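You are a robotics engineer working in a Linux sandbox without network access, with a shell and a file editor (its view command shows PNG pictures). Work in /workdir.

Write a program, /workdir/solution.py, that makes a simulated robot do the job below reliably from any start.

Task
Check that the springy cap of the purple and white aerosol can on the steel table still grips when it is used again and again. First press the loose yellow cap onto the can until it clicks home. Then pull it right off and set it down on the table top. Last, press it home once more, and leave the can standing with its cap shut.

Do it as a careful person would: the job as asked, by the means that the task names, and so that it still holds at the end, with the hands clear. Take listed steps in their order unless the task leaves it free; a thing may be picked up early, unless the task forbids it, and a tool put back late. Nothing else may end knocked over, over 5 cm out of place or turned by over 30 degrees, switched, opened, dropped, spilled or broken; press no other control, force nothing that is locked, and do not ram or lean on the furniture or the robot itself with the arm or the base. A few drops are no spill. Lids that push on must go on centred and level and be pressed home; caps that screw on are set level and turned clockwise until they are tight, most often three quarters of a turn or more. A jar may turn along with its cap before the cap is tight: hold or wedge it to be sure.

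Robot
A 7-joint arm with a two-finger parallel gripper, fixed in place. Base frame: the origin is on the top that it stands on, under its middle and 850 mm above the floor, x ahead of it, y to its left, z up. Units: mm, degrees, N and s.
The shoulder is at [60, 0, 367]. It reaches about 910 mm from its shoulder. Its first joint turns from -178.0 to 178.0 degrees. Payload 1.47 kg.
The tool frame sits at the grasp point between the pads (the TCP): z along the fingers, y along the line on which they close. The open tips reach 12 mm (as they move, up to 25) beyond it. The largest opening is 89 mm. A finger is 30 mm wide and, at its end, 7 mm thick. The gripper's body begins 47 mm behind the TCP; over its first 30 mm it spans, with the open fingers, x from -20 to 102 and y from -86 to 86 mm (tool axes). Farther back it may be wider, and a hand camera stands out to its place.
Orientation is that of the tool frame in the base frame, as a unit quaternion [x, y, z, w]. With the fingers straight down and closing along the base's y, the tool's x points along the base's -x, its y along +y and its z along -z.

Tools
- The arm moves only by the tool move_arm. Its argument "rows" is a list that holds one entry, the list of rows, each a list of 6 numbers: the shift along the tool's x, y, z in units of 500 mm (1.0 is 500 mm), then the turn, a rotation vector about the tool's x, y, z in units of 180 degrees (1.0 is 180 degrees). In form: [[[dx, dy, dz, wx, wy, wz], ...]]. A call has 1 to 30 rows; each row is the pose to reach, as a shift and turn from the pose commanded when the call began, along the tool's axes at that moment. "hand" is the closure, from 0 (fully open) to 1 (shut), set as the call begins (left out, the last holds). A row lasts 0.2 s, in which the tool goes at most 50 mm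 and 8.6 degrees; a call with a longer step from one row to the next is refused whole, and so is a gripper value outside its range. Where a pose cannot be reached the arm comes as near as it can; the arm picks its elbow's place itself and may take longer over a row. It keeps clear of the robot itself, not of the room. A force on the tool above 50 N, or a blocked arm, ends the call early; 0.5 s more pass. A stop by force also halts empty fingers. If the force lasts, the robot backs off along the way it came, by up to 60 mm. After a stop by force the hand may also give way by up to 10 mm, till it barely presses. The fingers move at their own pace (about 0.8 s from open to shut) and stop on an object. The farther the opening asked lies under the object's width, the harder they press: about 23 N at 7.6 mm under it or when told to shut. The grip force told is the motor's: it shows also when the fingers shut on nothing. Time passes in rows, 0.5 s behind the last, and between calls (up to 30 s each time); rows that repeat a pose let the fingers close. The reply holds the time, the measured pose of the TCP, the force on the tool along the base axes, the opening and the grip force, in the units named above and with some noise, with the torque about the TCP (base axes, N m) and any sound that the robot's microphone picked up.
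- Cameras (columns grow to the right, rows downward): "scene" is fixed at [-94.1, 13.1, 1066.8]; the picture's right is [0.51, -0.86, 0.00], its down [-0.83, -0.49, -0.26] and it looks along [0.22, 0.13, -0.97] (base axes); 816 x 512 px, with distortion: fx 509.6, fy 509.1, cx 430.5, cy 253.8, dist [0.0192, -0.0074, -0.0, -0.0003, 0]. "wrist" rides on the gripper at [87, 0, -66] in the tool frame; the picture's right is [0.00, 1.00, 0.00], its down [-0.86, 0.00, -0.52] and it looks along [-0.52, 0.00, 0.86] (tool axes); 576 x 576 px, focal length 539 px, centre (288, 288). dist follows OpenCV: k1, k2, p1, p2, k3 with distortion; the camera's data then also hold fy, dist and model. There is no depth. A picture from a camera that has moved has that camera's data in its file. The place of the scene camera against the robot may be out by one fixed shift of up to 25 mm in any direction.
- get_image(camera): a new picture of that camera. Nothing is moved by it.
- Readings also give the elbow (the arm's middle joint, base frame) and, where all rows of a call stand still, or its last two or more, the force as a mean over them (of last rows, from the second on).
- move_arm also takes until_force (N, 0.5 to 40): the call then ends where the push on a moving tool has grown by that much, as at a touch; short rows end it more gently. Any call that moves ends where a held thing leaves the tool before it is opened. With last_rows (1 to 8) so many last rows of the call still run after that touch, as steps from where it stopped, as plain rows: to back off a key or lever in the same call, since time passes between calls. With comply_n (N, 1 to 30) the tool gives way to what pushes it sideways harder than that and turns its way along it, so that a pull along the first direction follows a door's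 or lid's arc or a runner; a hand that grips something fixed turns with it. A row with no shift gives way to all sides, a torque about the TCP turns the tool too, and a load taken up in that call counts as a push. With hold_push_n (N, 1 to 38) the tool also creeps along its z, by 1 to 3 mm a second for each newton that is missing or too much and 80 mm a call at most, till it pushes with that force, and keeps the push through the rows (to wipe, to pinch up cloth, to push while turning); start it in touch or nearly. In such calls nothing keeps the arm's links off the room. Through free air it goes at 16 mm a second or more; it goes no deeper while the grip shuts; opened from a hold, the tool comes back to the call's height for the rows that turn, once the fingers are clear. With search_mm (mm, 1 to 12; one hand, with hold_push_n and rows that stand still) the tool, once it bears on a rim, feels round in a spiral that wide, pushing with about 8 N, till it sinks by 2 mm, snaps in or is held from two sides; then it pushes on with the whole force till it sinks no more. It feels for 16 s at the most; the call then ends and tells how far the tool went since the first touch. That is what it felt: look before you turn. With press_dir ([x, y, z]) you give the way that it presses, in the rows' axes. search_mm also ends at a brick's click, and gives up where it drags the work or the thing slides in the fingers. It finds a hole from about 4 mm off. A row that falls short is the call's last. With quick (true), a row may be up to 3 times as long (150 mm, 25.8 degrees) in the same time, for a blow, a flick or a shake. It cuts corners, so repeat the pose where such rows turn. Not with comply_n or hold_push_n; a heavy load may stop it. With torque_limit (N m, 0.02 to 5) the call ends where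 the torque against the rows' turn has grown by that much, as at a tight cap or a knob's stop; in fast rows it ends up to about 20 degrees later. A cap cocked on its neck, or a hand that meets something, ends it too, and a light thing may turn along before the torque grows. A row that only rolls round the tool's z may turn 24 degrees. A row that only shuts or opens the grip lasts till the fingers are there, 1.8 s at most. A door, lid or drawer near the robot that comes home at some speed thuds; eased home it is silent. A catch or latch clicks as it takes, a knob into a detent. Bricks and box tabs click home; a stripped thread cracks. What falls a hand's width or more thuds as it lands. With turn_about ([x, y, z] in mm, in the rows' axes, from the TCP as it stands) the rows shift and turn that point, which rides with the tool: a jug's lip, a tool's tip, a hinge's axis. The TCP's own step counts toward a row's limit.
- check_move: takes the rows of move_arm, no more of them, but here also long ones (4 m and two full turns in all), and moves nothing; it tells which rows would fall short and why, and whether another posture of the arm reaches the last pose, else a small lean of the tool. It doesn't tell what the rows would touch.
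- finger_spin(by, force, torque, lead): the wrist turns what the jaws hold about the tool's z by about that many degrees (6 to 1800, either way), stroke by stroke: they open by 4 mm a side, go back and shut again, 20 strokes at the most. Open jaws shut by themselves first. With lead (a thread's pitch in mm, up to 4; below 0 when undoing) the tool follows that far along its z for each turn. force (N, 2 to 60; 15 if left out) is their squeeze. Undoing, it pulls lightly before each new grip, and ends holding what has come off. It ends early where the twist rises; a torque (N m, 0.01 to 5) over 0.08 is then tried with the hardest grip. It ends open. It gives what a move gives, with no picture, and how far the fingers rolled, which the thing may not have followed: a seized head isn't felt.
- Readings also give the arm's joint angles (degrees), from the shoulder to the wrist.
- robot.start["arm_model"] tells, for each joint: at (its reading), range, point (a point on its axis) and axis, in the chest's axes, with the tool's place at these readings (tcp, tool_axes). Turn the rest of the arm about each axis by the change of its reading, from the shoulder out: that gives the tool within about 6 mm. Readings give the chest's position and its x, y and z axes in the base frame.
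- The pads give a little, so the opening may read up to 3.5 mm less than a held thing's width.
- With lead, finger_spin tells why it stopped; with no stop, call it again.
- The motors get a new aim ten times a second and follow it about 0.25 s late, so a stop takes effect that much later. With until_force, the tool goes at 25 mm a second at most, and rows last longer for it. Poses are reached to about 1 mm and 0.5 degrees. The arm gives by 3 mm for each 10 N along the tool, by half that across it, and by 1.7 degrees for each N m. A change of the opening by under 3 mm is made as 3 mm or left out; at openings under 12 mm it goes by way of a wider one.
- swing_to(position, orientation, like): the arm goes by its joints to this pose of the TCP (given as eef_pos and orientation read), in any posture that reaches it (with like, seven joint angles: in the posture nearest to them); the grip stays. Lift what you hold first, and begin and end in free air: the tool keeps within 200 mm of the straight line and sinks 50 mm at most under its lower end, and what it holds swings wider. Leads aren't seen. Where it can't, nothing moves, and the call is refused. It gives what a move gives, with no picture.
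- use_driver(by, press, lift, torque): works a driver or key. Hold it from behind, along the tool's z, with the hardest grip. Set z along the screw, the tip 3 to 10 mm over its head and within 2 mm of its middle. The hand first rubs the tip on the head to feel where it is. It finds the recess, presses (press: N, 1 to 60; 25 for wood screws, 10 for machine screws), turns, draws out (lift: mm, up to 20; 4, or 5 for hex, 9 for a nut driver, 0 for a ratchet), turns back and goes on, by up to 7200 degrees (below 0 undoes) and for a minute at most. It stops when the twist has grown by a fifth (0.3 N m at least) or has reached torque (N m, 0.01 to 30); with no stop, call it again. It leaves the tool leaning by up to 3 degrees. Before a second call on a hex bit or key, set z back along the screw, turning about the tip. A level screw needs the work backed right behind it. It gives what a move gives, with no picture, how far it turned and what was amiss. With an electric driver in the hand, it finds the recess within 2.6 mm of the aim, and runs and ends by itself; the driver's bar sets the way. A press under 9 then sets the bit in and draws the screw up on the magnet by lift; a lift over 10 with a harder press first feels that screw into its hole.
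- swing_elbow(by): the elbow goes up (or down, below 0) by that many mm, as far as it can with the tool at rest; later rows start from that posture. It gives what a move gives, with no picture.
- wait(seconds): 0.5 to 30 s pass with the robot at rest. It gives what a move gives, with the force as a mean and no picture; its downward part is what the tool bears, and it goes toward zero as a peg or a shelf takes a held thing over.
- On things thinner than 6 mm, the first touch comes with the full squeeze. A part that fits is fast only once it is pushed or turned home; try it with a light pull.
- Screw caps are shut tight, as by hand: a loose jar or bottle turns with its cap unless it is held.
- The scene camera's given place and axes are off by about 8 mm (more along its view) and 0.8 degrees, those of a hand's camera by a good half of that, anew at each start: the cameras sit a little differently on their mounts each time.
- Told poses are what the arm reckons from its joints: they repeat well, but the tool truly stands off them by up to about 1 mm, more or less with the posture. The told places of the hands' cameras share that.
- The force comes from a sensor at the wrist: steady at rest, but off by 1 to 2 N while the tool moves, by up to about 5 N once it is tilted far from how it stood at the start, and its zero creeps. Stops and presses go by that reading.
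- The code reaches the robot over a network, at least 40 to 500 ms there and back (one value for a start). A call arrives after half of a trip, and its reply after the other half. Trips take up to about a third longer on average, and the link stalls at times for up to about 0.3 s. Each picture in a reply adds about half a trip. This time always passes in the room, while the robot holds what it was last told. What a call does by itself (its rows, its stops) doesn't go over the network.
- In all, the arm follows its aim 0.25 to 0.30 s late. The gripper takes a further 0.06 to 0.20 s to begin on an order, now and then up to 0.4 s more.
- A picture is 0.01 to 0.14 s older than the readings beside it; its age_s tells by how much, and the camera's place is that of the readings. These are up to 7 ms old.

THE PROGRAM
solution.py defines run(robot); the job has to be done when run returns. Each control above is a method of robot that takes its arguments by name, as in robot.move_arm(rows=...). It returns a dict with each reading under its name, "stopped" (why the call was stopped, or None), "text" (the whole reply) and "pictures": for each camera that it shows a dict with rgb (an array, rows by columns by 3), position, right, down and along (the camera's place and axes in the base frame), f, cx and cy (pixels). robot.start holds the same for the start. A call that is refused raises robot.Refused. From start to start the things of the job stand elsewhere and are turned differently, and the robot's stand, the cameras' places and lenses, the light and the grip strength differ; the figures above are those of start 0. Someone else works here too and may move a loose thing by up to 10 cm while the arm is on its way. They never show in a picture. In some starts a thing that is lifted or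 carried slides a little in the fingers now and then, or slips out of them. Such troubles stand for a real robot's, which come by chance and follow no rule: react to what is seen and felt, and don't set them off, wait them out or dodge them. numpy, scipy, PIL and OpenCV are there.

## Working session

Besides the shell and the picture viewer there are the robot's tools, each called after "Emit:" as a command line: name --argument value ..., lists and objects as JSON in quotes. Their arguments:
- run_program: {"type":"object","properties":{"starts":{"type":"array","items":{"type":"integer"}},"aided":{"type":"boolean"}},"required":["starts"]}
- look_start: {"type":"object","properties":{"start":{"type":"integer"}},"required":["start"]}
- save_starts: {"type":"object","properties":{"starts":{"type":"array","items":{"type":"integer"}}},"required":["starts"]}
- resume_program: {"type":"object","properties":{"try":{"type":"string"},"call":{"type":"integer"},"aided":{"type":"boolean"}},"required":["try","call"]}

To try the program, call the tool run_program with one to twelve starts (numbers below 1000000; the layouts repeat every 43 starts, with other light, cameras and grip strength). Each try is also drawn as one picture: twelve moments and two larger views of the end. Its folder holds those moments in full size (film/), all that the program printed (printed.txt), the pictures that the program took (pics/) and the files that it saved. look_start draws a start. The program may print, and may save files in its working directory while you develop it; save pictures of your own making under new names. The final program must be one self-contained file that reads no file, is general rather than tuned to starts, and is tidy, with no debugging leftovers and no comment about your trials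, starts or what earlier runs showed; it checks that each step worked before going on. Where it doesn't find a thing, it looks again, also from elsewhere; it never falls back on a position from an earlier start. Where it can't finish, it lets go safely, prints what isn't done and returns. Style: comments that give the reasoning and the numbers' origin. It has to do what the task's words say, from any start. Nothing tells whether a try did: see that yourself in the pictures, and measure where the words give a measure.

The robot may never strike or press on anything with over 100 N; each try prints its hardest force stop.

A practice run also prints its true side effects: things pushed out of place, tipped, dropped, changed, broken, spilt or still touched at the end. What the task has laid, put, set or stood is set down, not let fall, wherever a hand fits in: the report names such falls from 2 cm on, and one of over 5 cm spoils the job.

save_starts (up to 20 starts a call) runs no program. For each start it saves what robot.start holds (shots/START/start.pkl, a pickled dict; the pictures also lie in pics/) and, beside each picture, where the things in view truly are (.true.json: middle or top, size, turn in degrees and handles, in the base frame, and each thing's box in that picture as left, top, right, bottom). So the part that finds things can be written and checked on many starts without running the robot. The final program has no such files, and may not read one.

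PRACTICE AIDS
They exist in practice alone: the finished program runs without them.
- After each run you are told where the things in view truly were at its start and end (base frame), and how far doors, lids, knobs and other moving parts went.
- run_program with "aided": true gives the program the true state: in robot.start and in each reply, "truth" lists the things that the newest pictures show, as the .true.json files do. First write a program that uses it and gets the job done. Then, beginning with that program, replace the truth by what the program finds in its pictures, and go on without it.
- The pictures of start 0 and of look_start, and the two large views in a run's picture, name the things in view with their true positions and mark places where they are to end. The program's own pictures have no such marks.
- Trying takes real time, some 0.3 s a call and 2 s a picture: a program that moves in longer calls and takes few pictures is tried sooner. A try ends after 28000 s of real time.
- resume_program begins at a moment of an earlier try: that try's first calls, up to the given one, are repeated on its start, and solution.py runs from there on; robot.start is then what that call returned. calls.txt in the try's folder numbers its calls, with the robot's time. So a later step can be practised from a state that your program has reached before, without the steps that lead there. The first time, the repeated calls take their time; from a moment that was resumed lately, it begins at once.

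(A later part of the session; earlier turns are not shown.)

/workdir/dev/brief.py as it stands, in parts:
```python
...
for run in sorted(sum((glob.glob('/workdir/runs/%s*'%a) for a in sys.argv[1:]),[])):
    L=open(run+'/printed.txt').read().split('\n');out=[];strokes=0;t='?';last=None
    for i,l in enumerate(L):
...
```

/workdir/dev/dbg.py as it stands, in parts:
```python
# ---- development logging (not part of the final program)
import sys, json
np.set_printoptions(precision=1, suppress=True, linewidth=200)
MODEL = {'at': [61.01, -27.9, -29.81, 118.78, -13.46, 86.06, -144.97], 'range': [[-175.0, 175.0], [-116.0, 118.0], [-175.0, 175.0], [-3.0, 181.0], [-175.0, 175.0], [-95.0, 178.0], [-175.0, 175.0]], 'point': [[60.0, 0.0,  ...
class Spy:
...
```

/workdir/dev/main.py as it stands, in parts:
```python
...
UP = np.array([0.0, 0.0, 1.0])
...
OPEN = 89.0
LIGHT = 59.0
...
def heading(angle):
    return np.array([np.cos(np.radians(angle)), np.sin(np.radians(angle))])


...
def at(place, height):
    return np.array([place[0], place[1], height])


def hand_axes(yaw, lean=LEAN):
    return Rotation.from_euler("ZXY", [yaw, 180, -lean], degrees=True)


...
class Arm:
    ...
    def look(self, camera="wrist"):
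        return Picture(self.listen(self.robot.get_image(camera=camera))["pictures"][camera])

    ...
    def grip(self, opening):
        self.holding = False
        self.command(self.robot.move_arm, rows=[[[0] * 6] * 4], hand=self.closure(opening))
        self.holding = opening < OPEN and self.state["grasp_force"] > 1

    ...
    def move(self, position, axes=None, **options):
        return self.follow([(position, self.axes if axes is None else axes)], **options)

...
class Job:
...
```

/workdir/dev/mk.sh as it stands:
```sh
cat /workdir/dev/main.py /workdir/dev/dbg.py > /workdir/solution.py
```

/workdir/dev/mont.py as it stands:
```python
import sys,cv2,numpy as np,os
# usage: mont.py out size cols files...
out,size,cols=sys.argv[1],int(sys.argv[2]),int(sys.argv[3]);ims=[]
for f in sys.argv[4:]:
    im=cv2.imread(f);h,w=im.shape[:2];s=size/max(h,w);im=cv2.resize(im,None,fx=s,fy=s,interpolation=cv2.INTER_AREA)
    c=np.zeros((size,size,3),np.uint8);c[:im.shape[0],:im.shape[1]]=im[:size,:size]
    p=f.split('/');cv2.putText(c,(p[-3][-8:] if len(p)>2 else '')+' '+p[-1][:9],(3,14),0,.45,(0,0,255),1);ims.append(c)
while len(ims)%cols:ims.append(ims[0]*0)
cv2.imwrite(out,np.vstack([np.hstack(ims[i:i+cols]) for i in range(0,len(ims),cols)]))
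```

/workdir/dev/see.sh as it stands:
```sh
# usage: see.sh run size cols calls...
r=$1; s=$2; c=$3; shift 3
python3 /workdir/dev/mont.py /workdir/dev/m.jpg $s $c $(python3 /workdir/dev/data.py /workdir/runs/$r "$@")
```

```bash
cd /workdir && head -70 runs/051_start4/printed.txt | cut -c1-230
```

```text
1 find PIC scene [('aer', [105.0, -238.0, 115.0], 0), ('lid', [269.0, -127.0, 30.0], 0)]
2 t3 find/draw_in [ 283.6 -103.1  319.4] F [0.3 0.  0. ] w 88.8 g 0.1   
3 t6 find/swing_to [  59.8 -124.7  695. ] F [ 0.2  0.1 -0.2] w 88.8 g 0.1 [-89 -26   0  71   0 148   0]  
4 t8 find/swing_to [184.9  -0.1 694.9] F [ 0.   0.  -0.2] w 88.8 g 0.1 [  0 -26   0  71   0 148   0]  
5 t11 find/swing_to [ 202.2 -160.8  319.8] F [0.1 0.  0. ] w 88.8 g 0.1 [ -8 -58 -21 158 -28  85 -56]  
6 find/note PIC wrist [('aer', [105.0, -238.0, 115.0], 0), ('lid', [269.0, -127.0, 30.0], 0)]
     can [  98.7 -235.3   -0.2] [ 0.3 -0. ] sup [1.  0.9 0.8 0.6 0.6 0.9 0.4 0.4]
     seated None
     cap 0.00 None
7 find PIC scene [('aer', [105.0, -238.0, 115.0], 0), ('lid', [269.0, -127.0, 30.0], 0)]
8 t13 find/swing_to [274.4  12.9 320.3] F [-0.1 -0.3  0. ] w 88.8 g 0.0 [ 17 -54   0 159 -13  78 -74]  
9 find/note PIC wrist [('aer', [105.0, -238.0, 115.0], 0), ('lid', [269.0, -127.0, 30.0], 0)]
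     can [  99.3 -239.7   -0.5] [ 0.4 -0. ] sup [0.6 0.4 0.6 0.7 0.4 0.  0.  0.7]
     seated None
     cap 1.00 [ 262.7 -128.4   -0.5] [0. 0.] sup [0.1 1.  1.  1. ]
10 t16 press_cap/pick_cap/grasp_cap/go_over/swing_to [ 238.5 -113.8  320.2] F [-0.1 -0.1  0.2] w 88.8 g 0.1 [ -7 -54 -10 158 -19  81 -62]  
12 t17 press_cap/pick_cap/grasp_cap/go_over [ 263.6 -128.1  269.8] F [ 0.1 -0.1 -0.1] w 88.8 g 0.0 [ -8 -44 -13 162 -22  67 -60]  
13 t23 press_cap/pick_cap/grasp_cap [ 262.  -128.4  139.8] F [-0.1  0.   0. ] w 88.8 g 0.1   
14 press_cap/pick_cap/grasp_cap/note PIC wrist [('aer', [105.0, -238.0, 115.0], 0), ('lid', [269.0, -127.0, 30.0], 0)]
     can None
     cap 1.00 [ 263.1 -126.5   -1.1] [ 0.1 -0.1] sup [0.  0.3 1.  1. ]
15 t25 press_cap/pick_cap/grasp_cap [ 263.8 -127.4   94.9] F [0.3 0.1 0.2] w 88.8 g 0.0   
16 t28 press_cap/pick_cap/grasp_cap [ 262.9 -125.8   33.6] F [-0.3  0.   0.2] w 88.8 g 0.1   
17 t30 press_cap/pick_cap/grasp_cap/grip [ 262.7 -125.7   33.9] F [0.  0.1 0.8] w 60.7 g 5.8   
18 t32 press_cap/pick_cap/grasp_cap [ 262.7 -126.6   78. ] F [0.  0.2 0.1] w 63.3 g 0.5   
19 t34 press_cap/pick_cap/grasp_cap/grip [ 263.6 -126.6   78.2] F [-0.2  0.3  3. ] w 58.5 g 12.0   
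20 t36 press_cap/go_over/draw_in [ 250.5 -118.5  318.8] F [-0.2 -0.1 -0.1] w 53.3 g 0.0 [-10 -50  -8 157 -18  78 -64] stopped in row 8: the held thing left the tool; the commanded po ['heard: thud']
21 t37 press_cap/go_over/draw_in/grip [ 250.4 -118.6  318.8] F [ 0.1 -0.1  0. ] w 50.3 g 0.0 [-10 -50  -8 157 -18  78 -63]  
22 press_cap/line_up PIC wrist [('aer', [105.0, -238.0, 115.0], 0), ('lid', [328.0, -177.0, 44.0], 141)]
     held False
     can [  98.1 -236.4   -1. ] [ 0.2 -0. ] sup [1.  0.7 0.8 0.8 0.6 0.5 0.5 0.2]
23 t40 press_cap/release/grip [ 250.4 -118.6  318.7] F [ 0.1 -0.1  0. ] w 88.8 g 0.1   
24 t41 press_cap/release [ 250.7 -118.1  295.1] F [-0.3  0.1  0.1] w 88.8 g 0.0   
25 press_cap/note PIC wrist [('aer', [105.0, -238.0, 115.0], 0), ('lid', [328.0, -177.0, 44.0], 141)]
     can [  98.4 -236.7   -0.8] [0.2 0. ] sup [0.9 0.7 0.8 0.7 0.7 0.9 0.6 0.1]
     seated None
     cap 0.00 None
26 press_cap/find PIC scene [('aer', [105.0, -238.0, 115.0], 0), ('lid', [328.0, -177.0, 44.0], 141)]
27 t43 press_cap/find/draw_in [ 250.2 -118.4  320.8] F [ 0.1  0.  -0.3] w 88.8 g 0.1   
28 t44 press_cap/find/swing_to [274.4  16.8 319.6] F [-0.1  0.   0.2] w 88.8 g 0.1 [ 18 -54   0 159 -12  77 -74]  
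29 press_cap/find/note PIC wrist [('aer', [105.0, -238.0, 115.0], 0), ('lid', [328.0, -177.0, 44.0], 141)]
     can None
     cap 0.62 [ 320.3 -183.3   60.1] [ 0. -0.] sup [0.1 0.7 0.9 0.7]
30 t48 press_cap/pick_cap/grasp_cap/go_over/swing_to [ 264.3 -144.   320.2] F [-0.5 -0.1 -0.1] w 88.8 g 0.0 [  -4  -66  -26  163  -29   70 -154]  
32 t49 press_cap/pick_cap/grasp_cap/go_over [ 319.8 -183.4  269.6] F [-0.1  0.   0. ] w 88.8 g 0.1 [   1  -44  -37  160  -35   50 -154]  
33 t55 press_cap/pick_cap/grasp_cap [ 320.8 -183.2  139.7] F [-0.2  0.1  0.1] w 88.8 g 0.0   
34 press_cap/pick_cap/grasp_cap/note PIC wrist [('aer', [105.0, -238.0, 115.0], 0), ('lid', [328.0, -177.0, 44.0], 141)]
     can None
     cap 0.00 None
35 press_cap/pick_cap/grasp_cap/find PIC scene [('aer', [105.0, -238.0, 115.0], 0), ('lid', [328.0, -177.0, 44.0], 141)]
36 t58 press_cap/pick_cap/grasp_cap/find/draw_in [ 264.4 -143.9  320.1] F [-0.1  0.  -0.3] w 88.8 g 0.1   
37 t61 press_cap/pick_cap/grasp_cap/find/swing_to [ 202.6 -160.6  319.6] F [-0.1  0.2  0. ] w 88.8 g 0.2 [ -8 -58 -21 158 -28  85 -56]  
38 press_cap/pick_cap/grasp_cap/find/note PIC wrist [('aer', [105.0, -238.0, 115.0], 0)]
     can [  98.7 -235.3   -0.4] [ 0.3 -0. ] sup [0.9 0.9 0.8 0.7 0.5 0.9 0.6 0.2]
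     seated None
     cap 0.00 None
39 press_cap/pick_cap/grasp_cap/find PIC scene [('aer', [105.0, -238.0, 115.0], 0), ('lid', [328.0, -177.0, 44.0], 141)]
40 t63 press_cap/pick_cap/grasp_cap/find/swing_to [275.1   5.9 320. ] F [-0.2  0.   0. ] w 88.8 g 0.2 [ 15 -54   0 159 -12  78 -74]  
41 press_cap/pick_cap/grasp_cap/find/note PIC wrist [('aer', [105.0, -238.0, 115.0], 0), ('lid', [328.0, -177.0, 44.0], 141)]
     can [  98.7 -240.4   -0.9] [ 0.4 -0.1] sup [0.9 0.4 0.7 0.7 0.5 0.  0.1 1. ]
     seated None
     cap 0.60 [ 320.2 -182.7   59.9] [ 0. -0.] sup [0.1 0.5 0.9 0.8]
42 t66 press_cap/pick_cap/grasp_cap/go_over/swing_to [ 264.8 -143.7  319.6] F [-0.2  0.2  0.2] w 88.8 g 0.0 [  -3  -66  -26  163  -29   70 -154]  
44 t68 press_cap/pick_cap/grasp_cap/go_over [ 320.1 -183.   270.4] F [0.1 0.1 0.2] w 88.8 g 0.0 [   2  -44  -37  160  -35   50 -154]  
45 t74 press_cap/pick_cap/grasp_cap [ 320.7 -183.1  139.8] F [-0.1 -0.1  0.1] w 88.8 g 0.1   
46 press_cap/pick_cap/grasp_cap/note PIC wrist [('aer', [105.0, -238.0, 115.0], 0), ('lid', [328.0, -177.0, 44.0], 141)]
     can None
     cap 0.00 None
47 press_cap/pick_cap/grasp_cap/find PIC scene [('aer', [105.0, -238.0, 115.0], 0), ('lid', [328.0, -177.0, 44.0], 141)]
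48 t77 press_cap/pick_cap/grasp_cap/find/draw_in [ 263.9 -143.8  319.4] F [-0.3  0.  -0.1] w 88.8 g 0.1   
```

```bash
cd /workdir && sed -n 55,175p runs/051_start5/printed.txt | cut -c1-210
```

```text
38 t66 pull_cap/rub/stand_can [ 176.4 -116.8  233. ] F [-0.2  0.3 -3. ] w 64.8 g 18.6  stopped in row 7: the force on the tool changed by as much as wa 
39 t67 pull_cap/rub [ 176.4 -116.2  237.2] F [-0.1  0.2 -5.2] w 64.8 g 18.3   
40 t71 pull_cap/rub [ 173.5 -117.6  246.3] F [-0.1  0.  -5.2] w 64.8 g 18.0   
41 t72 pull_cap/rub [ 177.9 -116.6  237.7] F [-0.1  0.  -4.9] w 64.8 g 18.5   
42 t76 pull_cap/rub [ 171.1 -117.2  246.4] F [-0.1  0.2 -0.3] w 64.8 g 18.2   ['heard: pop']
43 t78 pull_cap [ 171.1 -116.4  305. ] F [-0.2 -0.1 -0.1] w 64.8 g 13.0   
44 pull_cap/note PIC wrist [('aer', [170.0, -111.0, 115.0], 0), ('lid', [167.0, -113.0, 302.0], 1)]
     can [ 172.7 -113.8    6. ] [ 0.1 -0.1] sup [0.  0.8 0.8 0.8 0.9 0.6 0.5 0.8]
45 t80 set_down_cap/lower_cap/go_over/draw_in [ 171.  -116.4  319.8] F [-0.1  0.2  0.1] w 64.8 g 13.1 [-16 -60 -22 157 -15  93  20]  
46 t82 set_down_cap/lower_cap/go_over/swing_to [243.4  87.1 320.3] F [ 0.3 -0.4 -0.1] w 64.8 g 13.1 [ 37 -52   0 158 -10  81 -56]  
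48 t84 set_down_cap/lower_cap/go_over [278.7 102.5 269.1] F [-0.1 -0.2 -0.1] w 64.8 g 12.7 [ 36 -40  -1 160 -12  66 -55]  
49 set_down_cap/lower_cap PIC wrist [('aer', [170.0, -111.0, 115.0], 0), ('lid', [279.0, 97.0, 266.0], 0)]
     held [278.8 100.9 241.7] [-0.4  0. ] sup [1.  0.4 0.  0.4]
50 t87 set_down_cap/lower_cap [278.4 103.  235.9] F [ 0.1 -0.1  0.2] w 57.6 g 0.0  stopped in row 2: the held thing left the tool; the commanded po ['heard: thud']
51 t88 set_down_cap/lower_cap/grip [278.4 102.9 235.8] F [0.1 0.  0.2] w 54.8 g 0.1   
52 t90 set_down_cap/grip [278.4 102.9 235.8] F [0.1 0.  0.2] w 88.8 g 0.0   
53 t92 set_down_cap [278.1 103.3 280.5] F [-0.3  0.  -0.2] w 88.8 g 0.0   
54 set_down_cap/note PIC wrist [('aer', [170.0, -111.0, 115.0], 0), ('lid', [227.0, 194.0, 33.0], 89)]
     can [ 167.9 -106.2    4.1] [-0.  -0.4] sup [1.  0.7 0.6 1.  0.6 0.2 0.3 1. ]
     seated None
     cap 0.00 None
55 set_down_cap/find PIC scene [('aer', [170.0, -111.0, 115.0], 0), ('lid', [227.0, 194.0, 33.0], 89)]
56 t95 set_down_cap/find/draw_in [243.8  86.3 319.9] F [-0.1  0.1  0.3] w 88.8 g 0.0   
57 t97 set_down_cap/find/swing_to [ 78.9 214.3 319.5] F [-0.1  0.1 -0.1] w 88.8 g 0.0 [ 96 -54   1 159 -11  77 -76]  
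58 set_down_cap/find/note PIC wrist [('aer', [170.0, -111.0, 115.0], 0), ('lid', [226.0, 194.0, 33.0], 89)]
     can None
     cap 0.97 [243.6 170.1  36.1] [-38.5  42.4] sup [1.  1.  0.5 0.9]
59 t99 grip [ 79.2 214.3 319.6] F [ 0.1  0.2 -0.1] w 88.8 g 0.1   
60 find PIC scene [('aer', [170.0, -111.0, 115.0], 0), ('lid', [226.0, 194.0, 33.0], 89)]
61 t101 find/swing_to [ 79.2 214.3 319.7] F [ 0.   0.3 -0.1] w 88.8 g 0.1 [ 96 -54   1 159 -11  77 -76]  
62 find/note PIC wrist [('aer', [170.0, -111.0, 115.0], 0), ('lid', [226.0, 194.0, 33.0], 89)]
     can None
     cap 0.97 [243.9 170.2  35.9] [-38.7  42.3] sup [1.  1.  0.5 0.9]
63 t105 pick_cap/grasp_cap/go_over/swing_to [202.3 167.4 319.6] F [ 0.   0.2 -0.1] w 88.8 g 0.0 [ 35 -54   2 160  14  76  80]  
65 t107 pick_cap/grasp_cap/go_over [223.4 192.  270.8] F [0.1 0.3 0. ] w 88.8 g 0.0 [ 36 -42   4 162  17  62  78]  
66 t113 pick_cap/grasp_cap [223.9 192.7 139.8] F [ 0.1  0.  -0.1] w 88.8 g 0.0   
67 pick_cap/grasp_cap/note PIC wrist [('aer', [170.0, -111.0, 115.0], 0), ('lid', [226.0, 194.0, 33.0], 89)]
     can None
     cap 0.61 [249.4 168.2  38.2] [-38.8  42.2] sup [0.5 1.  0.3 1. ]
68 t115 pick_cap/grasp_cap [229.1 190.3  94.3] F [-0.1  0.1  0.1] w 88.8 g 0.0   
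69 t119 pick_cap/grasp_cap [229.  190.2  33. ] F [0.2 0.1 0. ] w 88.8 g 0.0   
70 t121 pick_cap/grasp_cap/grip [228.8 190.3  33.5] F [0.2 0.1 0.8] w 60.8 g 5.0   
71 t122 pick_cap/grasp_cap [228.4 189.7  77.4] F [-0.5  0.1 -0.6] w 60.8 g 6.3   
72 t124 pick_cap/set_down_cap/lower_cap/go_over/draw_in [204.9 163.9 319.9] F [ 0.   0.1 -0.3] w 60.8 g 4.8 [ 37 -55  -1 160  12  76  81]  
73 t128 pick_cap/set_down_cap/lower_cap/go_over/swing_to [243.5  86.9 320.1] F [0.1 0.3 0. ] w 60.8 g 6.1 [ 37 -53   0 158 -10  81 -56]  
75 t130 pick_cap/set_down_cap/lower_cap/go_over [278.9 102.9 270.2] F [ 0.3  0.1 -0.3] w 60.8 g 6.1 [ 36 -40  -1 160 -12  66 -55]  
76 t136 pick_cap/set_down_cap/lower_cap [278.5 103.3 124. ] F [-0.3  0.2 -0.2] w 58.9 g 0.1  stopped in row 8: the held thing left the tool; the commanded po 
77 t138 pick_cap/set_down_cap/lower_cap/grip [278.4 103.2 123.9] F [-0.3  0.1 -0.2] w 54.8 g 0.0   
78 t140 pick_cap/set_down_cap/grip [278.4 103.2 123.9] F [-0.3  0.1 -0.2] w 88.8 g 0.1   
79 t143 pick_cap/set_down_cap [278.4 103.3 164.7] F [ 0.1 -0.2 -0.1] w 88.8 g 0.1   
80 pick_cap/set_down_cap/note PIC wrist [('aer', [170.0, -111.0, 115.0], 0), ('lid', [293.0, -12.0, 30.0], 180)]
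     can None
     cap 0.53 [291.8  -6.2  66.1] [ 0.1 -0. ] sup [0.1 1.  1.  1. ]
81 t147 pick_cap/grasp_cap/go_over/draw_in [243.4  87.1 320.2] F [-0.2  0.4 -0.1] w 88.8 g 0.1 [ 36 -52   1 158 -10  81 -56]  
82 t148 pick_cap/grasp_cap/go_over/swing_to [266.3  -5.9 320.5] F [-0.1  0.2 -0.1] w 88.8 g 0.0 [ 11 -53  -1 158 -11  80 -60]  
84 t150 pick_cap/grasp_cap/go_over [291.4  -5.7 269.6] F [-0.2  0.2 -0.2] w 88.8 g 0.1 [ 10 -43  -1 162 -13  67 -58]  
85 t156 pick_cap/grasp_cap [292.1  -6.4 140.3] F [-0.2  0.3  0. ] w 88.8 g 0.1   
86 pick_cap/grasp_cap/note PIC wrist [('aer', [170.0, -111.0, 115.0], 0), ('lid', [293.0, -12.0, 30.0], 180)]
     can None
     cap 0.44 [294.3  -7.6  65.6] [ 0.1 -0.1] sup [0.1 0.8 1.  1. ]
87 t158 pick_cap/grasp_cap [294.6  -7.2  94.8] F [0.1 0.4 0.1] w 88.8 g 0.1   
88 t162 pick_cap/grasp_cap [294.2  -8.2  32.2] F [0.  0.5 0. ] w 88.8 g 0.2   
89 t164 pick_cap/grasp_cap/grip [294.4  -8.1  32.6] F [0.1 0.5 0.6] w 61.2 g 5.8   
90 t166 pick_cap/grasp_cap [293.9  -7.7  78.7] F [-0.5  0.3 -0.3] w 61.2 g 5.2   
91 t168 pick_cap/set_down_cap/lower_cap/go_over/draw_in [266.8  -6.3 318.9] F [ 0.   0.3 -0.2] w 61.2 g 5.6 [  8 -53   2 158 -10  80 -62]  
92 t170 pick_cap/set_down_cap/lower_cap/go_over/swing_to [243.5  87.3 319.8] F [ 0.1  0.3 -0.3] w 61.2 g 5.0 [ 37 -52   0 158 -10  81 -56]  
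94 t171 pick_cap/set_down_cap/lower_cap/go_over [278.2 102.6 270.6] F [ 0.2  0.7 -0.1] w 61.2 g 5.3 [ 36 -40  -1 160 -12  66 -55]  
95 t180 pick_cap/set_down_cap/lower_cap [279.8 102.7  87.5] F [-0.2  0.3 -0.1] w 61.2 g 5.0   
96 t181 pick_cap/set_down_cap/lower_cap [280.6 103.6  77.1] F [-0.2  0.6  0. ] w 61.2 g 5.8  stopped in row 5: the arm was blocked (forearm on something outs 
97 t183 pick_cap/set_down_cap/grip [280.7 103.5  77.1] F [-0.2  0.5  0.1] w 88.8 g 0.0   
98 t186 pick_cap/set_down_cap [280.8 103.5 139.7] F [ 0.   0.3 -0.3] w 88.8 g 0.1   
99 pick_cap/set_down_cap/note PIC wrist [('aer', [170.0, -111.0, 115.0], 0), ('lid', [259.0, 74.0, 33.0], 89)]
     can None
     cap 0.96 [257.3  47.4  37. ] [ 1.4 57.3] sup [1.  0.2 0.7 1. ]
101 t189 pick_cap/grasp_cap/go_over [258.   77.2 269.6] F [ 0.1  0.1 -0.1] w 88.8 g 0.0 [ 33 -47  -1 164 -12  70 -52]  
102 t195 pick_cap/grasp_cap [258.6  77.3 141. ] F [ 0.1  0.6 -0.2] w 88.8 g 0.2   
103 pick_cap/grasp_cap/note PIC wrist [('aer', [170.0, -111.0, 115.0], 0), ('lid', [259.0, 74.0, 33.0], 89)]
     can None
     cap 0.97 [258.   48.6  38.2] [ 1.9 57.3] sup [1.  1.  0.1 1. ]
104 t198 pick_cap/grasp_cap [258.3  78.8  95. ] F [-0.1  0.2  0. ] w 88.8 g 0.0   
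105 t201 pick_cap/grasp_cap [259.5  79.1  32.9] F [ 0.2  0.6 -0.1] w 88.8 g 0.2   
106 t203 pick_cap/grasp_cap/grip [259.6  79.1  33. ] F [0.2 0.6 0.4] w 60.8 g 5.6   
107 t204 pick_cap/grasp_cap [258.5  77.8  77.5] F [ 0.   0.3 -0.3] w 60.8 g 5.6   
109 t207 pick_cap/set_down_cap/lower_cap/go_over [278.6 104.3 269.7] F [-0.3  0.  -0.5] w 60.8 g 3.5 [ 33 -40   2 160 -10  66 -56]  
110 t215 pick_cap/set_down_cap/lower_cap [278.  102.9  88.5] F [ 0.  -0.1 -0.3] w 60.8 g 3.8   
111 t217 pick_cap/set_down_cap/lower_cap [279.6 103.8  66.7] F [-0.1  0.6 -0.7] w 60.8 g 3.6  stopped in row 7: the arm was blocked (forearm on something outs 
112 t219 pick_cap/set_down_cap/grip [279.6 103.9  66.8] F [-0.1  0.5 -0.7] w 88.4 g 0.0   
113 t222 pick_cap/set_down_cap [279.  103.4 139.8] F [ 0.2  0.7 -0.2] w 88.4 g 0.0   
114 pick_cap/set_down_cap/note PIC wrist [('aer', [170.0, -111.0, 115.0], 0), ('lid', [272.0, 64.0, 30.0], 0)]
     can None
     cap 0.96 [271.4  68.    5.2] [-0.2  0.1] sup [0.1 0.9 1.  0.9]
116 t225 pick_cap/grasp_cap/go_over [271.7  68.4 269.9] F [-0.2  0.4 -0.3] w 88.4 g 0.0 [ 25 -44   3 162  -9  69 -52]  
117 t231 pick_cap/grasp_cap [271.4  68.4 140.5] F [0.2 0.8 0.1] w 88.4 g 0.0   
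118 pick_cap/grasp_cap/note PIC wrist [('aer', [170.0, -111.0, 115.0], 0), ('lid', [272.0, 64.0, 30.0], 0)]
     can None
     cap 0.96 [272.4  67.2   4.6] [-0.  -0.1] sup [0.1 0.9 1.  0.8]
119 t234 pick_cap/grasp_cap [272.6  67.   94.3] F [-0.3  0.   0.2] w 88.4 g 0.1   
120 t237 pick_cap/grasp_cap [272.6  66.9  33.3] F [ 0.1  0.4 -0.3] w 88.4 g 0.1   
121 t239 pick_cap/grasp_cap/grip [272.5  66.9  33.9] F [0.1 0.3 0.9] w 61.2 g 6.0   
122 t241 pick_cap/grasp_cap [271.7  67.4  77.6] F [ 0.   0.1 -0.2] w 60.8 g 5.4   
124 t243 set_down_cap/lower_cap/go_over [278.8 104.4 270.1] F [-0.2 -0.1 -0.5] w 60.8 g 6.1 [ 28 -40   7 160  -7  65 -59]  
125 set_down_cap/lower_cap PIC wrist [('aer', [170.0, -111.0, 115.0], 0), ('lid', [279.0, 100.0, 266.0], 0)]
     held [278.8 105.2 242.6] [ 0.2 -0. ] sup [1.  0.6 0.  0.6]
126 t253 set_down_cap/lower_cap [279.3 102.1  62.5] F [-0.1  0.2 -0.1] w 60.8 g 5.7   
127 t255 set_down_cap/lower_cap [278.  102.2  32.4] F [-0.1  0.3 -0.4] w 61.2 g 4.4  stopped in row 8: the force on the tool changed by as much as wa 
128 t257 set_down_cap/grip [277.9 102.1  32.6] F [ 0.1  0.3 -0.2] w 88.8 g 0.0   
129 t260 set_down_cap [278.3 102.4 141. ] F [-0.2  0.5 -0.2] w 88.8 g 0.1   
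130 set_down_cap/note PIC wrist [('aer', [170.0, -111.0, 115.0], 0), ('lid', [277.0, 99.0, 30.0], 0)]
     can None
     cap 0.96 [275.9 102.5   4.7] [ 0.  -0.1] sup [0.1 0.9 1.  0.9]
132 t263 press_cap/pick_cap/grasp_cap/go_over [276.3 101.9 269.8] F [-0.1  0.  -0.3] w 88.8 g 0.0 [ 26 -41   8 161  -6  65 -61]  
133 t269 press_cap/pick_cap/grasp_cap [275.2 102.1 139.9] F [0.  0.3 0. ] w 88.8 g 0.0   
134 press_cap/pick_cap/grasp_cap/note PIC wrist [('aer', [170.0, -111.0, 115.0], 0), ('lid', [277.0, 99.0, 30.0], 0)]
     can None
     cap 0.97 [276.  102.3   4.5] [ 0.  -0.1] sup [0.1 1.  1.  0.9]
135 t271 press_cap/pick_cap/grasp_cap [277.  103.   94.8] F [-0.3  0.4 -0.3] w 88.8 g 0.1   
136 t274 press_cap/pick_cap/grasp_cap [274.5 101.4  32.6] F [0.1 0.1 0. ] w 88.8 g 0.1   
137 t276 press_cap/pick_cap/grasp_cap/grip [274.9 101.6  33.2] F [0.1 0.2 0.8] w 60.8 g 5.6   
138 t278 press_cap/pick_cap/grasp_cap [276.4 102.   78.1] F [ 0.   0.3 -0.4] w 60.4 g 5.2   
139 t280 press_cap/go_over/draw_in [243.9  87.4 319.7] F [ 0.1  0.6 -0.2] w 60.4 g 5.2 [ 24 -53  10 158  -2  80 -65]  
140 t284 press_cap/go_over/swing_to [ 188.1 -126.5  319.8] F [ 0.   0.3 -0.5] w 60.8 g 3.8 [ -8 -58 -27 155 -18  91  25]  
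```

```bash
cd /workdir && ls runs/051_start5/film; grep -n "^96 \|^111 " runs/051_start5/calls.txt | cut -c1-400; cat dev/kin.py; cat dev/t12.py
```

```text
00_0s.png
01_11s.png
02_38s.png
03_56s.png
04_82s.png
05_99s.png
06_121s.png
07_147s.png
08_189s.png
09_231s.png
10_286s.png
11_322s.png
96:96 181.1 s move_arm
111:111 216.8 s move_arm
import numpy as np,pickle
from scipy.spatial.transform import Rotation as Rot
from scipy.optimize import least_squares
np.set_printoptions(precision=0,suppress=True,linewidth=200)
M=pickle.load(open('/workdir/shots/0/start.pkl','rb'))['arm_model']
def fk(q):
    R=np.eye(3);t=np.array([0,0,367.]);pts=[]
    for qi,q0,ax,pt in zip(q,M['at'],M['axis'],M['point']):
        pt=np.array(pt);pts.append(R@pt+t)
        r=Rot.from_rotvec(np.array(ax)*np.radians(qi-q0)).as_matrix()
        t=t+R@(pt-r@pt);R=R@r
    return R@np.array(M['tcp'])+t,R@np.array(M['tool_axes']).T,np.array(pts)
def down(yaw):
    a=np.radians(yaw);x=np.array([np.cos(a),np.sin(a),0]);z=np.array([0,0,-1.]);return np.column_stack([x,np.cross(z,x),z])
def ik(p,R,q0):
    def f(q):
        P,RR,_=fk(q);return np.r_[P-p,200*Rot.from_matrix(RR.T@R).as_rotvec(),q[2]-q0[2]]
    s=least_squares(f,q0);return s.x
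if __name__=='__main__':
    for z in (30,55,230,300,340,400):
        for r in (170,195,220,260,300,350,420):
            q=ik(np.array([60+r,0,z]),down(0),np.array([0,-20,0,150,0,40,0.]));P,R,pts=fk(q)
            print(z,r,q[[1,3,5]],'elbow',(pts[3]-[60,0,0])[[0,2]],'wrist',(pts[5]-[60,0,0])[[0,2]],end=' | ' if r in(170,220,300) else '\n')
# rest choices per layout, with the hand's clearance from the room's fixtures
from room import load,frame,ids
from main import *
import time
np.set_printoptions(precision=0,suppress=True,linewidth=200)
class A: bearing=0
def boxgap(P,lo,hi):
    b=np.maximum(np.array(lo)-P,P-np.array(hi));return (np.linalg.norm(np.maximum(b,0),axis=1)+np.minimum(b.max(1),0)).min()
for i in ids[:42]:
    d,T=load(i);o,R,a=frame(T);can=np.array(T['aerosol can']['centre'][:2])
    J=Job.__new__(Job);J.arm=A;J.homes=[clear_of_plate(o),clear_of_plate(can)];via,spot,n=plan_rub(can,J.homes);out=[];t=time.time()
    for c,lean in((can,TIP_TO),(spot,TIP_TO)):
        J.can=c;rest,bs=J.rests(lean)[0];tcp=at(rest,GRIP);b=bs[0]
        H=np.vstack([hand_axes(polar(tcp)[0]+b,l).apply(HAND)+tcp for l in ([LEAN] if lean==LEAN else [TIP_FROM,TIP_TO])]);Q=np.c_[(H[:,:2]-o)@R,H[:,2]]
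        out.append('d%3.0f b%4d n%d c%4.0f pl%3.0f can%4.0f tow%4.0f br%4.0f wall%4.0f'%(distance(rest,o),b,len(bs),sum(bearing_cost(tcp,b,c,l) for l in([LEAN] if lean==LEAN else [TIP_FROM,TIP_TO])),plate_gap(H[H[:,2]<105]).min(),(distance(H[H[:,2]<260],c)-33).min(),boxgap(Q,(-100,140,73),(87,220,453)),boxgap(Q,(4,104,0),(95,136,30)),220-Q[:,1].max()))
    print('%2d'%i,' | '.join(out),'%.1f'%(time.time()-t))
```

View /workdir/runs/051_start5/film.png

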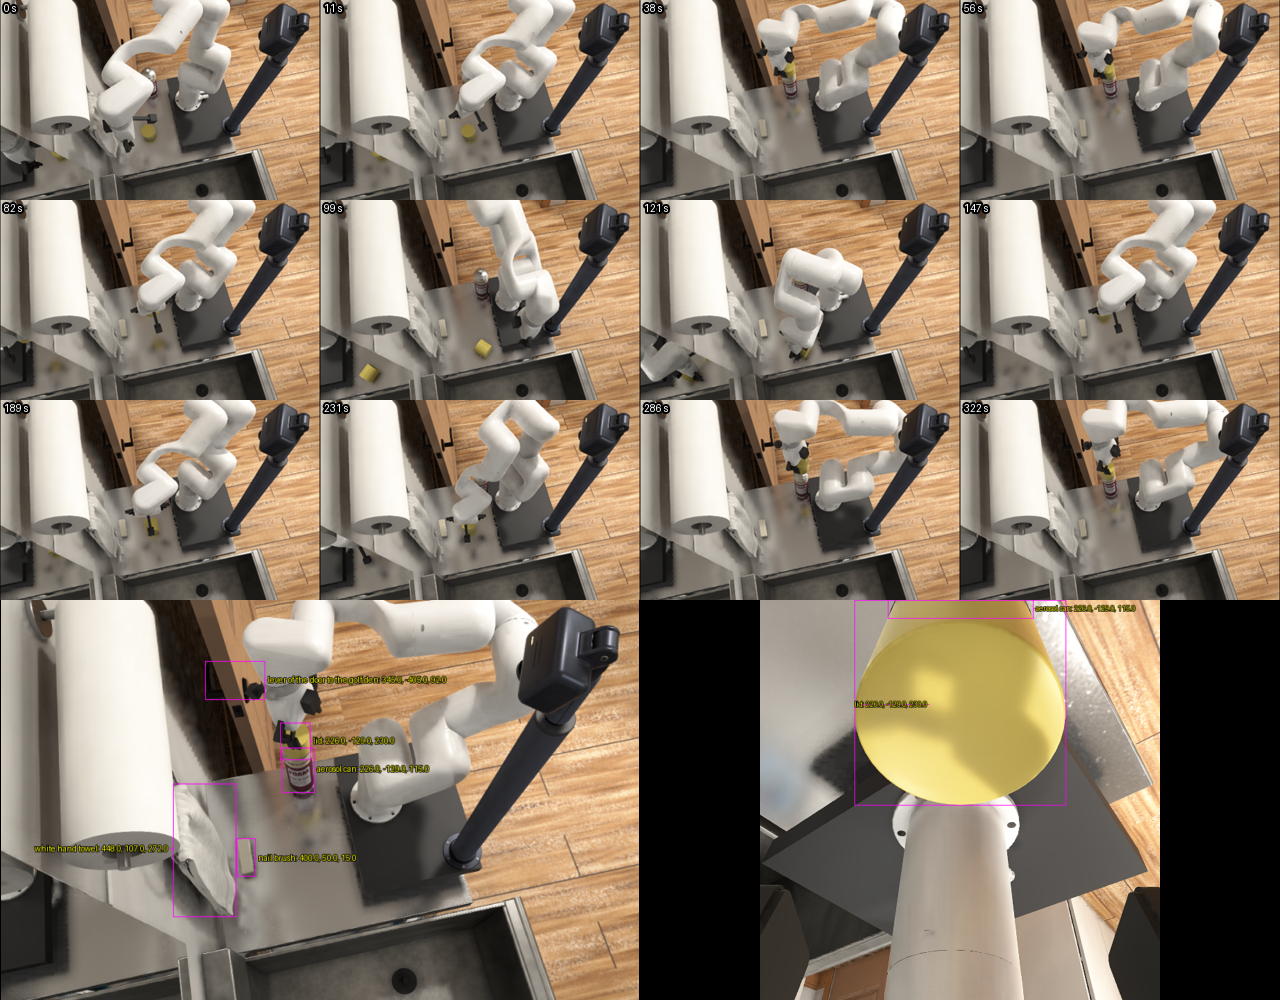

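```bash
cd /workdir && python3 - <<'E'
s=open('dev/dbg.py').read()
s=s.replace("import sys, json\n","""import sys, json, builtins
_log = open('log.txt', 'w')
def print(*a):
    builtins.print(*a, file=_log, flush=True)
    if a and isinstance(a[0], str) and (a[0].startswith(('Done', 'Not', '!'))): builtins.print(*a)
""")
open('dev/dbg.py','w').write(s)
s=open('dev/brief.py').read()
s=s.replace("L=open(run+'/printed.txt')","L=open(run+('/log.txt' if glob.glob(run+'/log.txt') else '/printed.txt'))")
open('dev/brief.py','w').write(s)
E
cat > dev/x1.py <<'E'

def run(robot):
    job = Job(Spy(robot)); arm = job.arm
    arm.holding, arm.opening = True, LIGHT
    def show(tag):
        arm.look('scene'); t = arm.robot.truth.get('lid', {})
        print('!', tag, arm.position, 'F', arm.force, 'g', arm.state['grasp_force'], 'w', arm.state['grip_width'], t.get('centre'), t.get('tilt'), np.round(arm.state['joint angles']), (arm.state['stopped'] or '')[:50])
    p = arm.position; axes = hand_axes(arm.yaw, -30); h = at(heading(arm.yaw), 0)
    arm.move(at(p, 75), axes, step=25, until_force=10, settle=2)
    show('above')
    arm.move(at(p, 30), axes, step=3, until_force=3)
    show('touch')
    top = arm.position
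    for a in (12, 24, 36):
        a = np.radians(a)
        arm.move(top - 45 * np.sin(a) * h - (45 * (1 - np.cos(a)) + 6 * a) * UP, axes, step=3, settle=2)
        show('arc')
    arm.grip(OPEN)
    show('open')
E
cat dev/main.py dev/dbg.py dev/x1.py > solution.py
```

```text
(no output)
```

Emit:
resume_program --try "051_start5" --call 109 --aided true

```text
start 5: the program ran to its end; ended at 231 s after 12 calls; force stops 0; side effects: tile foam can was pushed out of place; tile foam can/cap is still touched; picture: runs/052_start5/film.png
truly, at the start (base frame, mm): aerosol can middle [225.0, -128.0, 115.0], turned 177.0 degrees; steel side table top [170.0, 47.0, 0.0], turned -90.0 degrees; white hand towel middle [448.0, 107.0, 272.0], its own corners [[447.0, 198.0, 73.0], [456.0, 13.0, 75.0], [458.0, 10.0, 107.0], [457.0, 198.0, 107.0]], 5% lying open; lid middle [280.0, 100.0, 30.0], turned -90.0 degrees; paper roll of the paper towel holder middle [420.0, 135.0, 826.0], turned to 0.0 degrees (shut 0.0, open 360.0); nail brush middle [400.0, 50.0, 15.0], turned -90.0 degrees
truly, at the end (base frame, mm): aerosol can middle [170.0, -111.0, 115.0], turned 165.0 degrees; steel side table top [170.0, 47.0, 0.0], turned -90.0 degrees; lid middle [282.0, 73.0, 41.0], turned -138.0 degrees; nail brush middle [400.0, 50.0, 15.0], turned -90.0 degrees; white hand towel middle [448.0, 107.0, 272.0], its own corners [[447.0, 198.0, 73.0], [456.0, 13.0, 75.0], [458.0, 10.0, 107.0], [457.0, 198.0, 107.0]], 5% lying open
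truly, parts that move: paper roll of the paper towel holder turns from 0 (shut) to 360 (open) degrees: 0 at the start, 0 to 0 on the way, 0 at the end; lever of the door to the golf den turns from 0 (shut) to 40 (open) degrees: -0 at the start, -0 to -0 on the way, -0 at the end
! above [278.9 103.4  75.1] F [-0.1  0.4 -0.6] g 3.6 w 60.8 [280.0, 99.0, 71.0] 49 [ 104.  -28. -104.  172.   38.    5. -134.] 
! touch [278.5 104.5  51.2] F [-0.1  0.4 -0.5] g 3.9 w 60.8 [279.0, 99.0, 46.0] 51 [ 115.  -35. -117.  170.   36.   -2. -136.] stopped in row 10: the force on the tool changed b
! arc [278.6  94.8  49.5] F [-0.4  0.5  1.2] g 4.5 w 60.4 [279.0, 89.0, 45.0] 47 [ 114.  -35. -118.  170.   35.   -2. -137.] 
! arc [280.2  87.1  45.4] F [-1.3  0.7  2.7] g 5.0 w 60.8 [281.0, 80.0, 44.0] 36 [ 114.  -34. -121.  169.   34.   -0. -139.] 
! arc [281.4  77.8  40. ] F [-0.8 -0.1  9.5] g 4.7 w 60.4 [282.0, 73.0, 41.0] 26 [ 114.  -35. -124.  168.   33.    0. -140.] 
! open [281.5  77.6  40.9] F [0.1 0.3 0.3] g 0.0 w 88.8 [282.0, 73.0, 41.0] 26 [ 114.  -35. -123.  168.   33.    1. -140.]
```

Emit:
resume_program --try "051_start5" --call 94 --aided true

```text
start 5: the program ran to its end; ended at 194 s after 12 calls; force stops 0; side effects: tile foam can was pushed out of place; picture: runs/053_start5/film.png
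truly, at the start (base frame, mm): aerosol can middle [225.0, -128.0, 115.0], turned 177.0 degrees; steel side table top [170.0, 47.0, 0.0], turned -90.0 degrees; white hand towel middle [448.0, 107.0, 272.0], its own corners [[447.0, 198.0, 73.0], [456.0, 13.0, 75.0], [458.0, 10.0, 107.0], [457.0, 198.0, 107.0]], 5% lying open; lid middle [280.0, 100.0, 30.0], turned -90.0 degrees; paper roll of the paper towel holder middle [420.0, 135.0, 826.0], turned to 0.0 degrees (shut 0.0, open 360.0); nail brush middle [400.0, 50.0, 15.0], turned -90.0 degrees
truly, at the end (base frame, mm): aerosol can middle [170.0, -111.0, 115.0], turned 165.0 degrees; steel side table top [170.0, 47.0, 0.0], turned -90.0 degrees; lid middle [289.0, 115.0, 30.0], turned 91.0 degrees; nail brush middle [400.0, 50.0, 15.0], turned -90.0 degrees; white hand towel middle [448.0, 107.0, 272.0], its own corners [[447.0, 198.0, 73.0], [456.0, 13.0, 75.0], [458.0, 10.0, 107.0], [457.0, 198.0, 107.0]], 5% lying open
truly, parts that move: paper roll of the paper towel holder turns from 0 (shut) to 360 (open) degrees: 0 at the start, 0 to 0 on the way, 0 at the end; lever of the door to the golf den turns from 0 (shut) to 40 (open) degrees: -0 at the start, -0 to -0 on the way, -0 at the end
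! above [279.1 101.9  74.8] F [ 0.1  0.3 -0.5] g 5.2 w 61.2 [279.0, 101.0, 70.0] 138 [ 102.  -29. -106.  173.   25.    3. -124.] 
! touch [278.5 102.4  48.5] F [-0.4  0.4 -0.4] g 5.6 w 61.2 [278.0, 103.0, 45.0] 141 [ 114.  -36. -120.  171.   24.   -4. -128.] stopped in row 10: the force on the tool changed b
! arc [278.5  93.8  47.1] F [-0.5  2.3  3.9] g 5.4 w 61.2 [278.0, 94.0, 44.0] 139 [ 113.  -35. -122.  170.   23.   -1. -129.] 
! arc [280.8  83.7  41.8] F [-1.1  1.1  1.8] g 4.8 w 61.2 [281.0, 86.0, 45.0] 135 [ 113.  -36. -124.  170.   22.   -1. -131.] 
! arc [281.4  76.3  36.6] F [-0.1  2.5  3.6] g 4.5 w 60.8 [281.0, 80.0, 45.0] 133 [ 114.  -36. -127.  169.   21.   -1. -132.] 
! open [281.4  75.7  36.3] F [-0.1  0.8  0.3] g 0.1 w 88.8 [289.0, 115.0, 30.0] 180 [ 114.  -36. -127.  169.   21.   -1. -132.]
```

```bash
cd /workdir && sh dev/see.sh 051_start4 480 3 25 29 34 && cat dev/t10.py dev/data.py
```

```text
import sys
from data import *
from main import *
import main
np.set_printoptions(precision=1,suppress=True,linewidth=200)
out=[]
for a in sys.argv[1:]:
    run,ns=a.split(':');run=glob.glob('../runs/'+run.replace('_','_start'))[0]
    for e in entries(run):
        if str(e['n']) in ns.split(','):
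            d=pic(e['file']);P=Picture(d);foot,sc=P.search(CAP);f=P.fit(CAP,foot,4,.5) if sc>0 else None;g=P.loose_cap()
            print(a,e['n'],e['truth'].get('lid',{}).get('centre'),foot,round(sc,2),f,'|',g)
            im=d['rgb'][...,::-1].copy()
            for h,c in((f,(255,0,0)),(g,(0,0,255))):
                if h:
                    fr=np.linalg.svd(h.axis[None])[2][[1,2,0]];fr[2]=h.axis;fr[1]=np.cross(fr[2],fr[0])
                    for p in P.pixels(CAP.outline(P.eye-h.foot,20,fr)+h.foot).reshape(-1,2):cv2.circle(im,tuple(int(x) for x in p),1,c,-1)
            out.append(cv2.resize(np.hstack([im,cv2.cvtColor(np.uint8(P.mask[CAP]*255),cv2.COLOR_GRAY2BGR)]),(800,400)))
if len(out)%2:out.append(0*out[0])
cv2.imwrite('m.jpg',np.vstack([np.hstack(out[i:i+2]) for i in range(0,len(out),2)]))
import glob,json,os,numpy as np,cv2
def pic(f):
    j=json.load(open(f[:-4]+'.json'));p={k:(np.array(v) if isinstance(v,list) else v) for k,v in j.items()};p['rgb']=cv2.imread(f)[...,::-1].copy();return p
def entries(run):
    fs=sorted((f for f in glob.glob(run+'/pics/*.png') if not os.path.basename(f).startswith('000')),key=lambda f:int(os.path.basename(f).split('_')[0]))
    if not os.path.exists(run+'/piclog.json'):return []
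    L=json.load(open(run+'/piclog.json'))
    for f,e in zip(fs,L):e['file']=f
    return L
if __name__=='__main__':
    import sys
    print(' '.join(e['file'] for e in entries(sys.argv[1]) if str(e['n']) in sys.argv[2:]))
```

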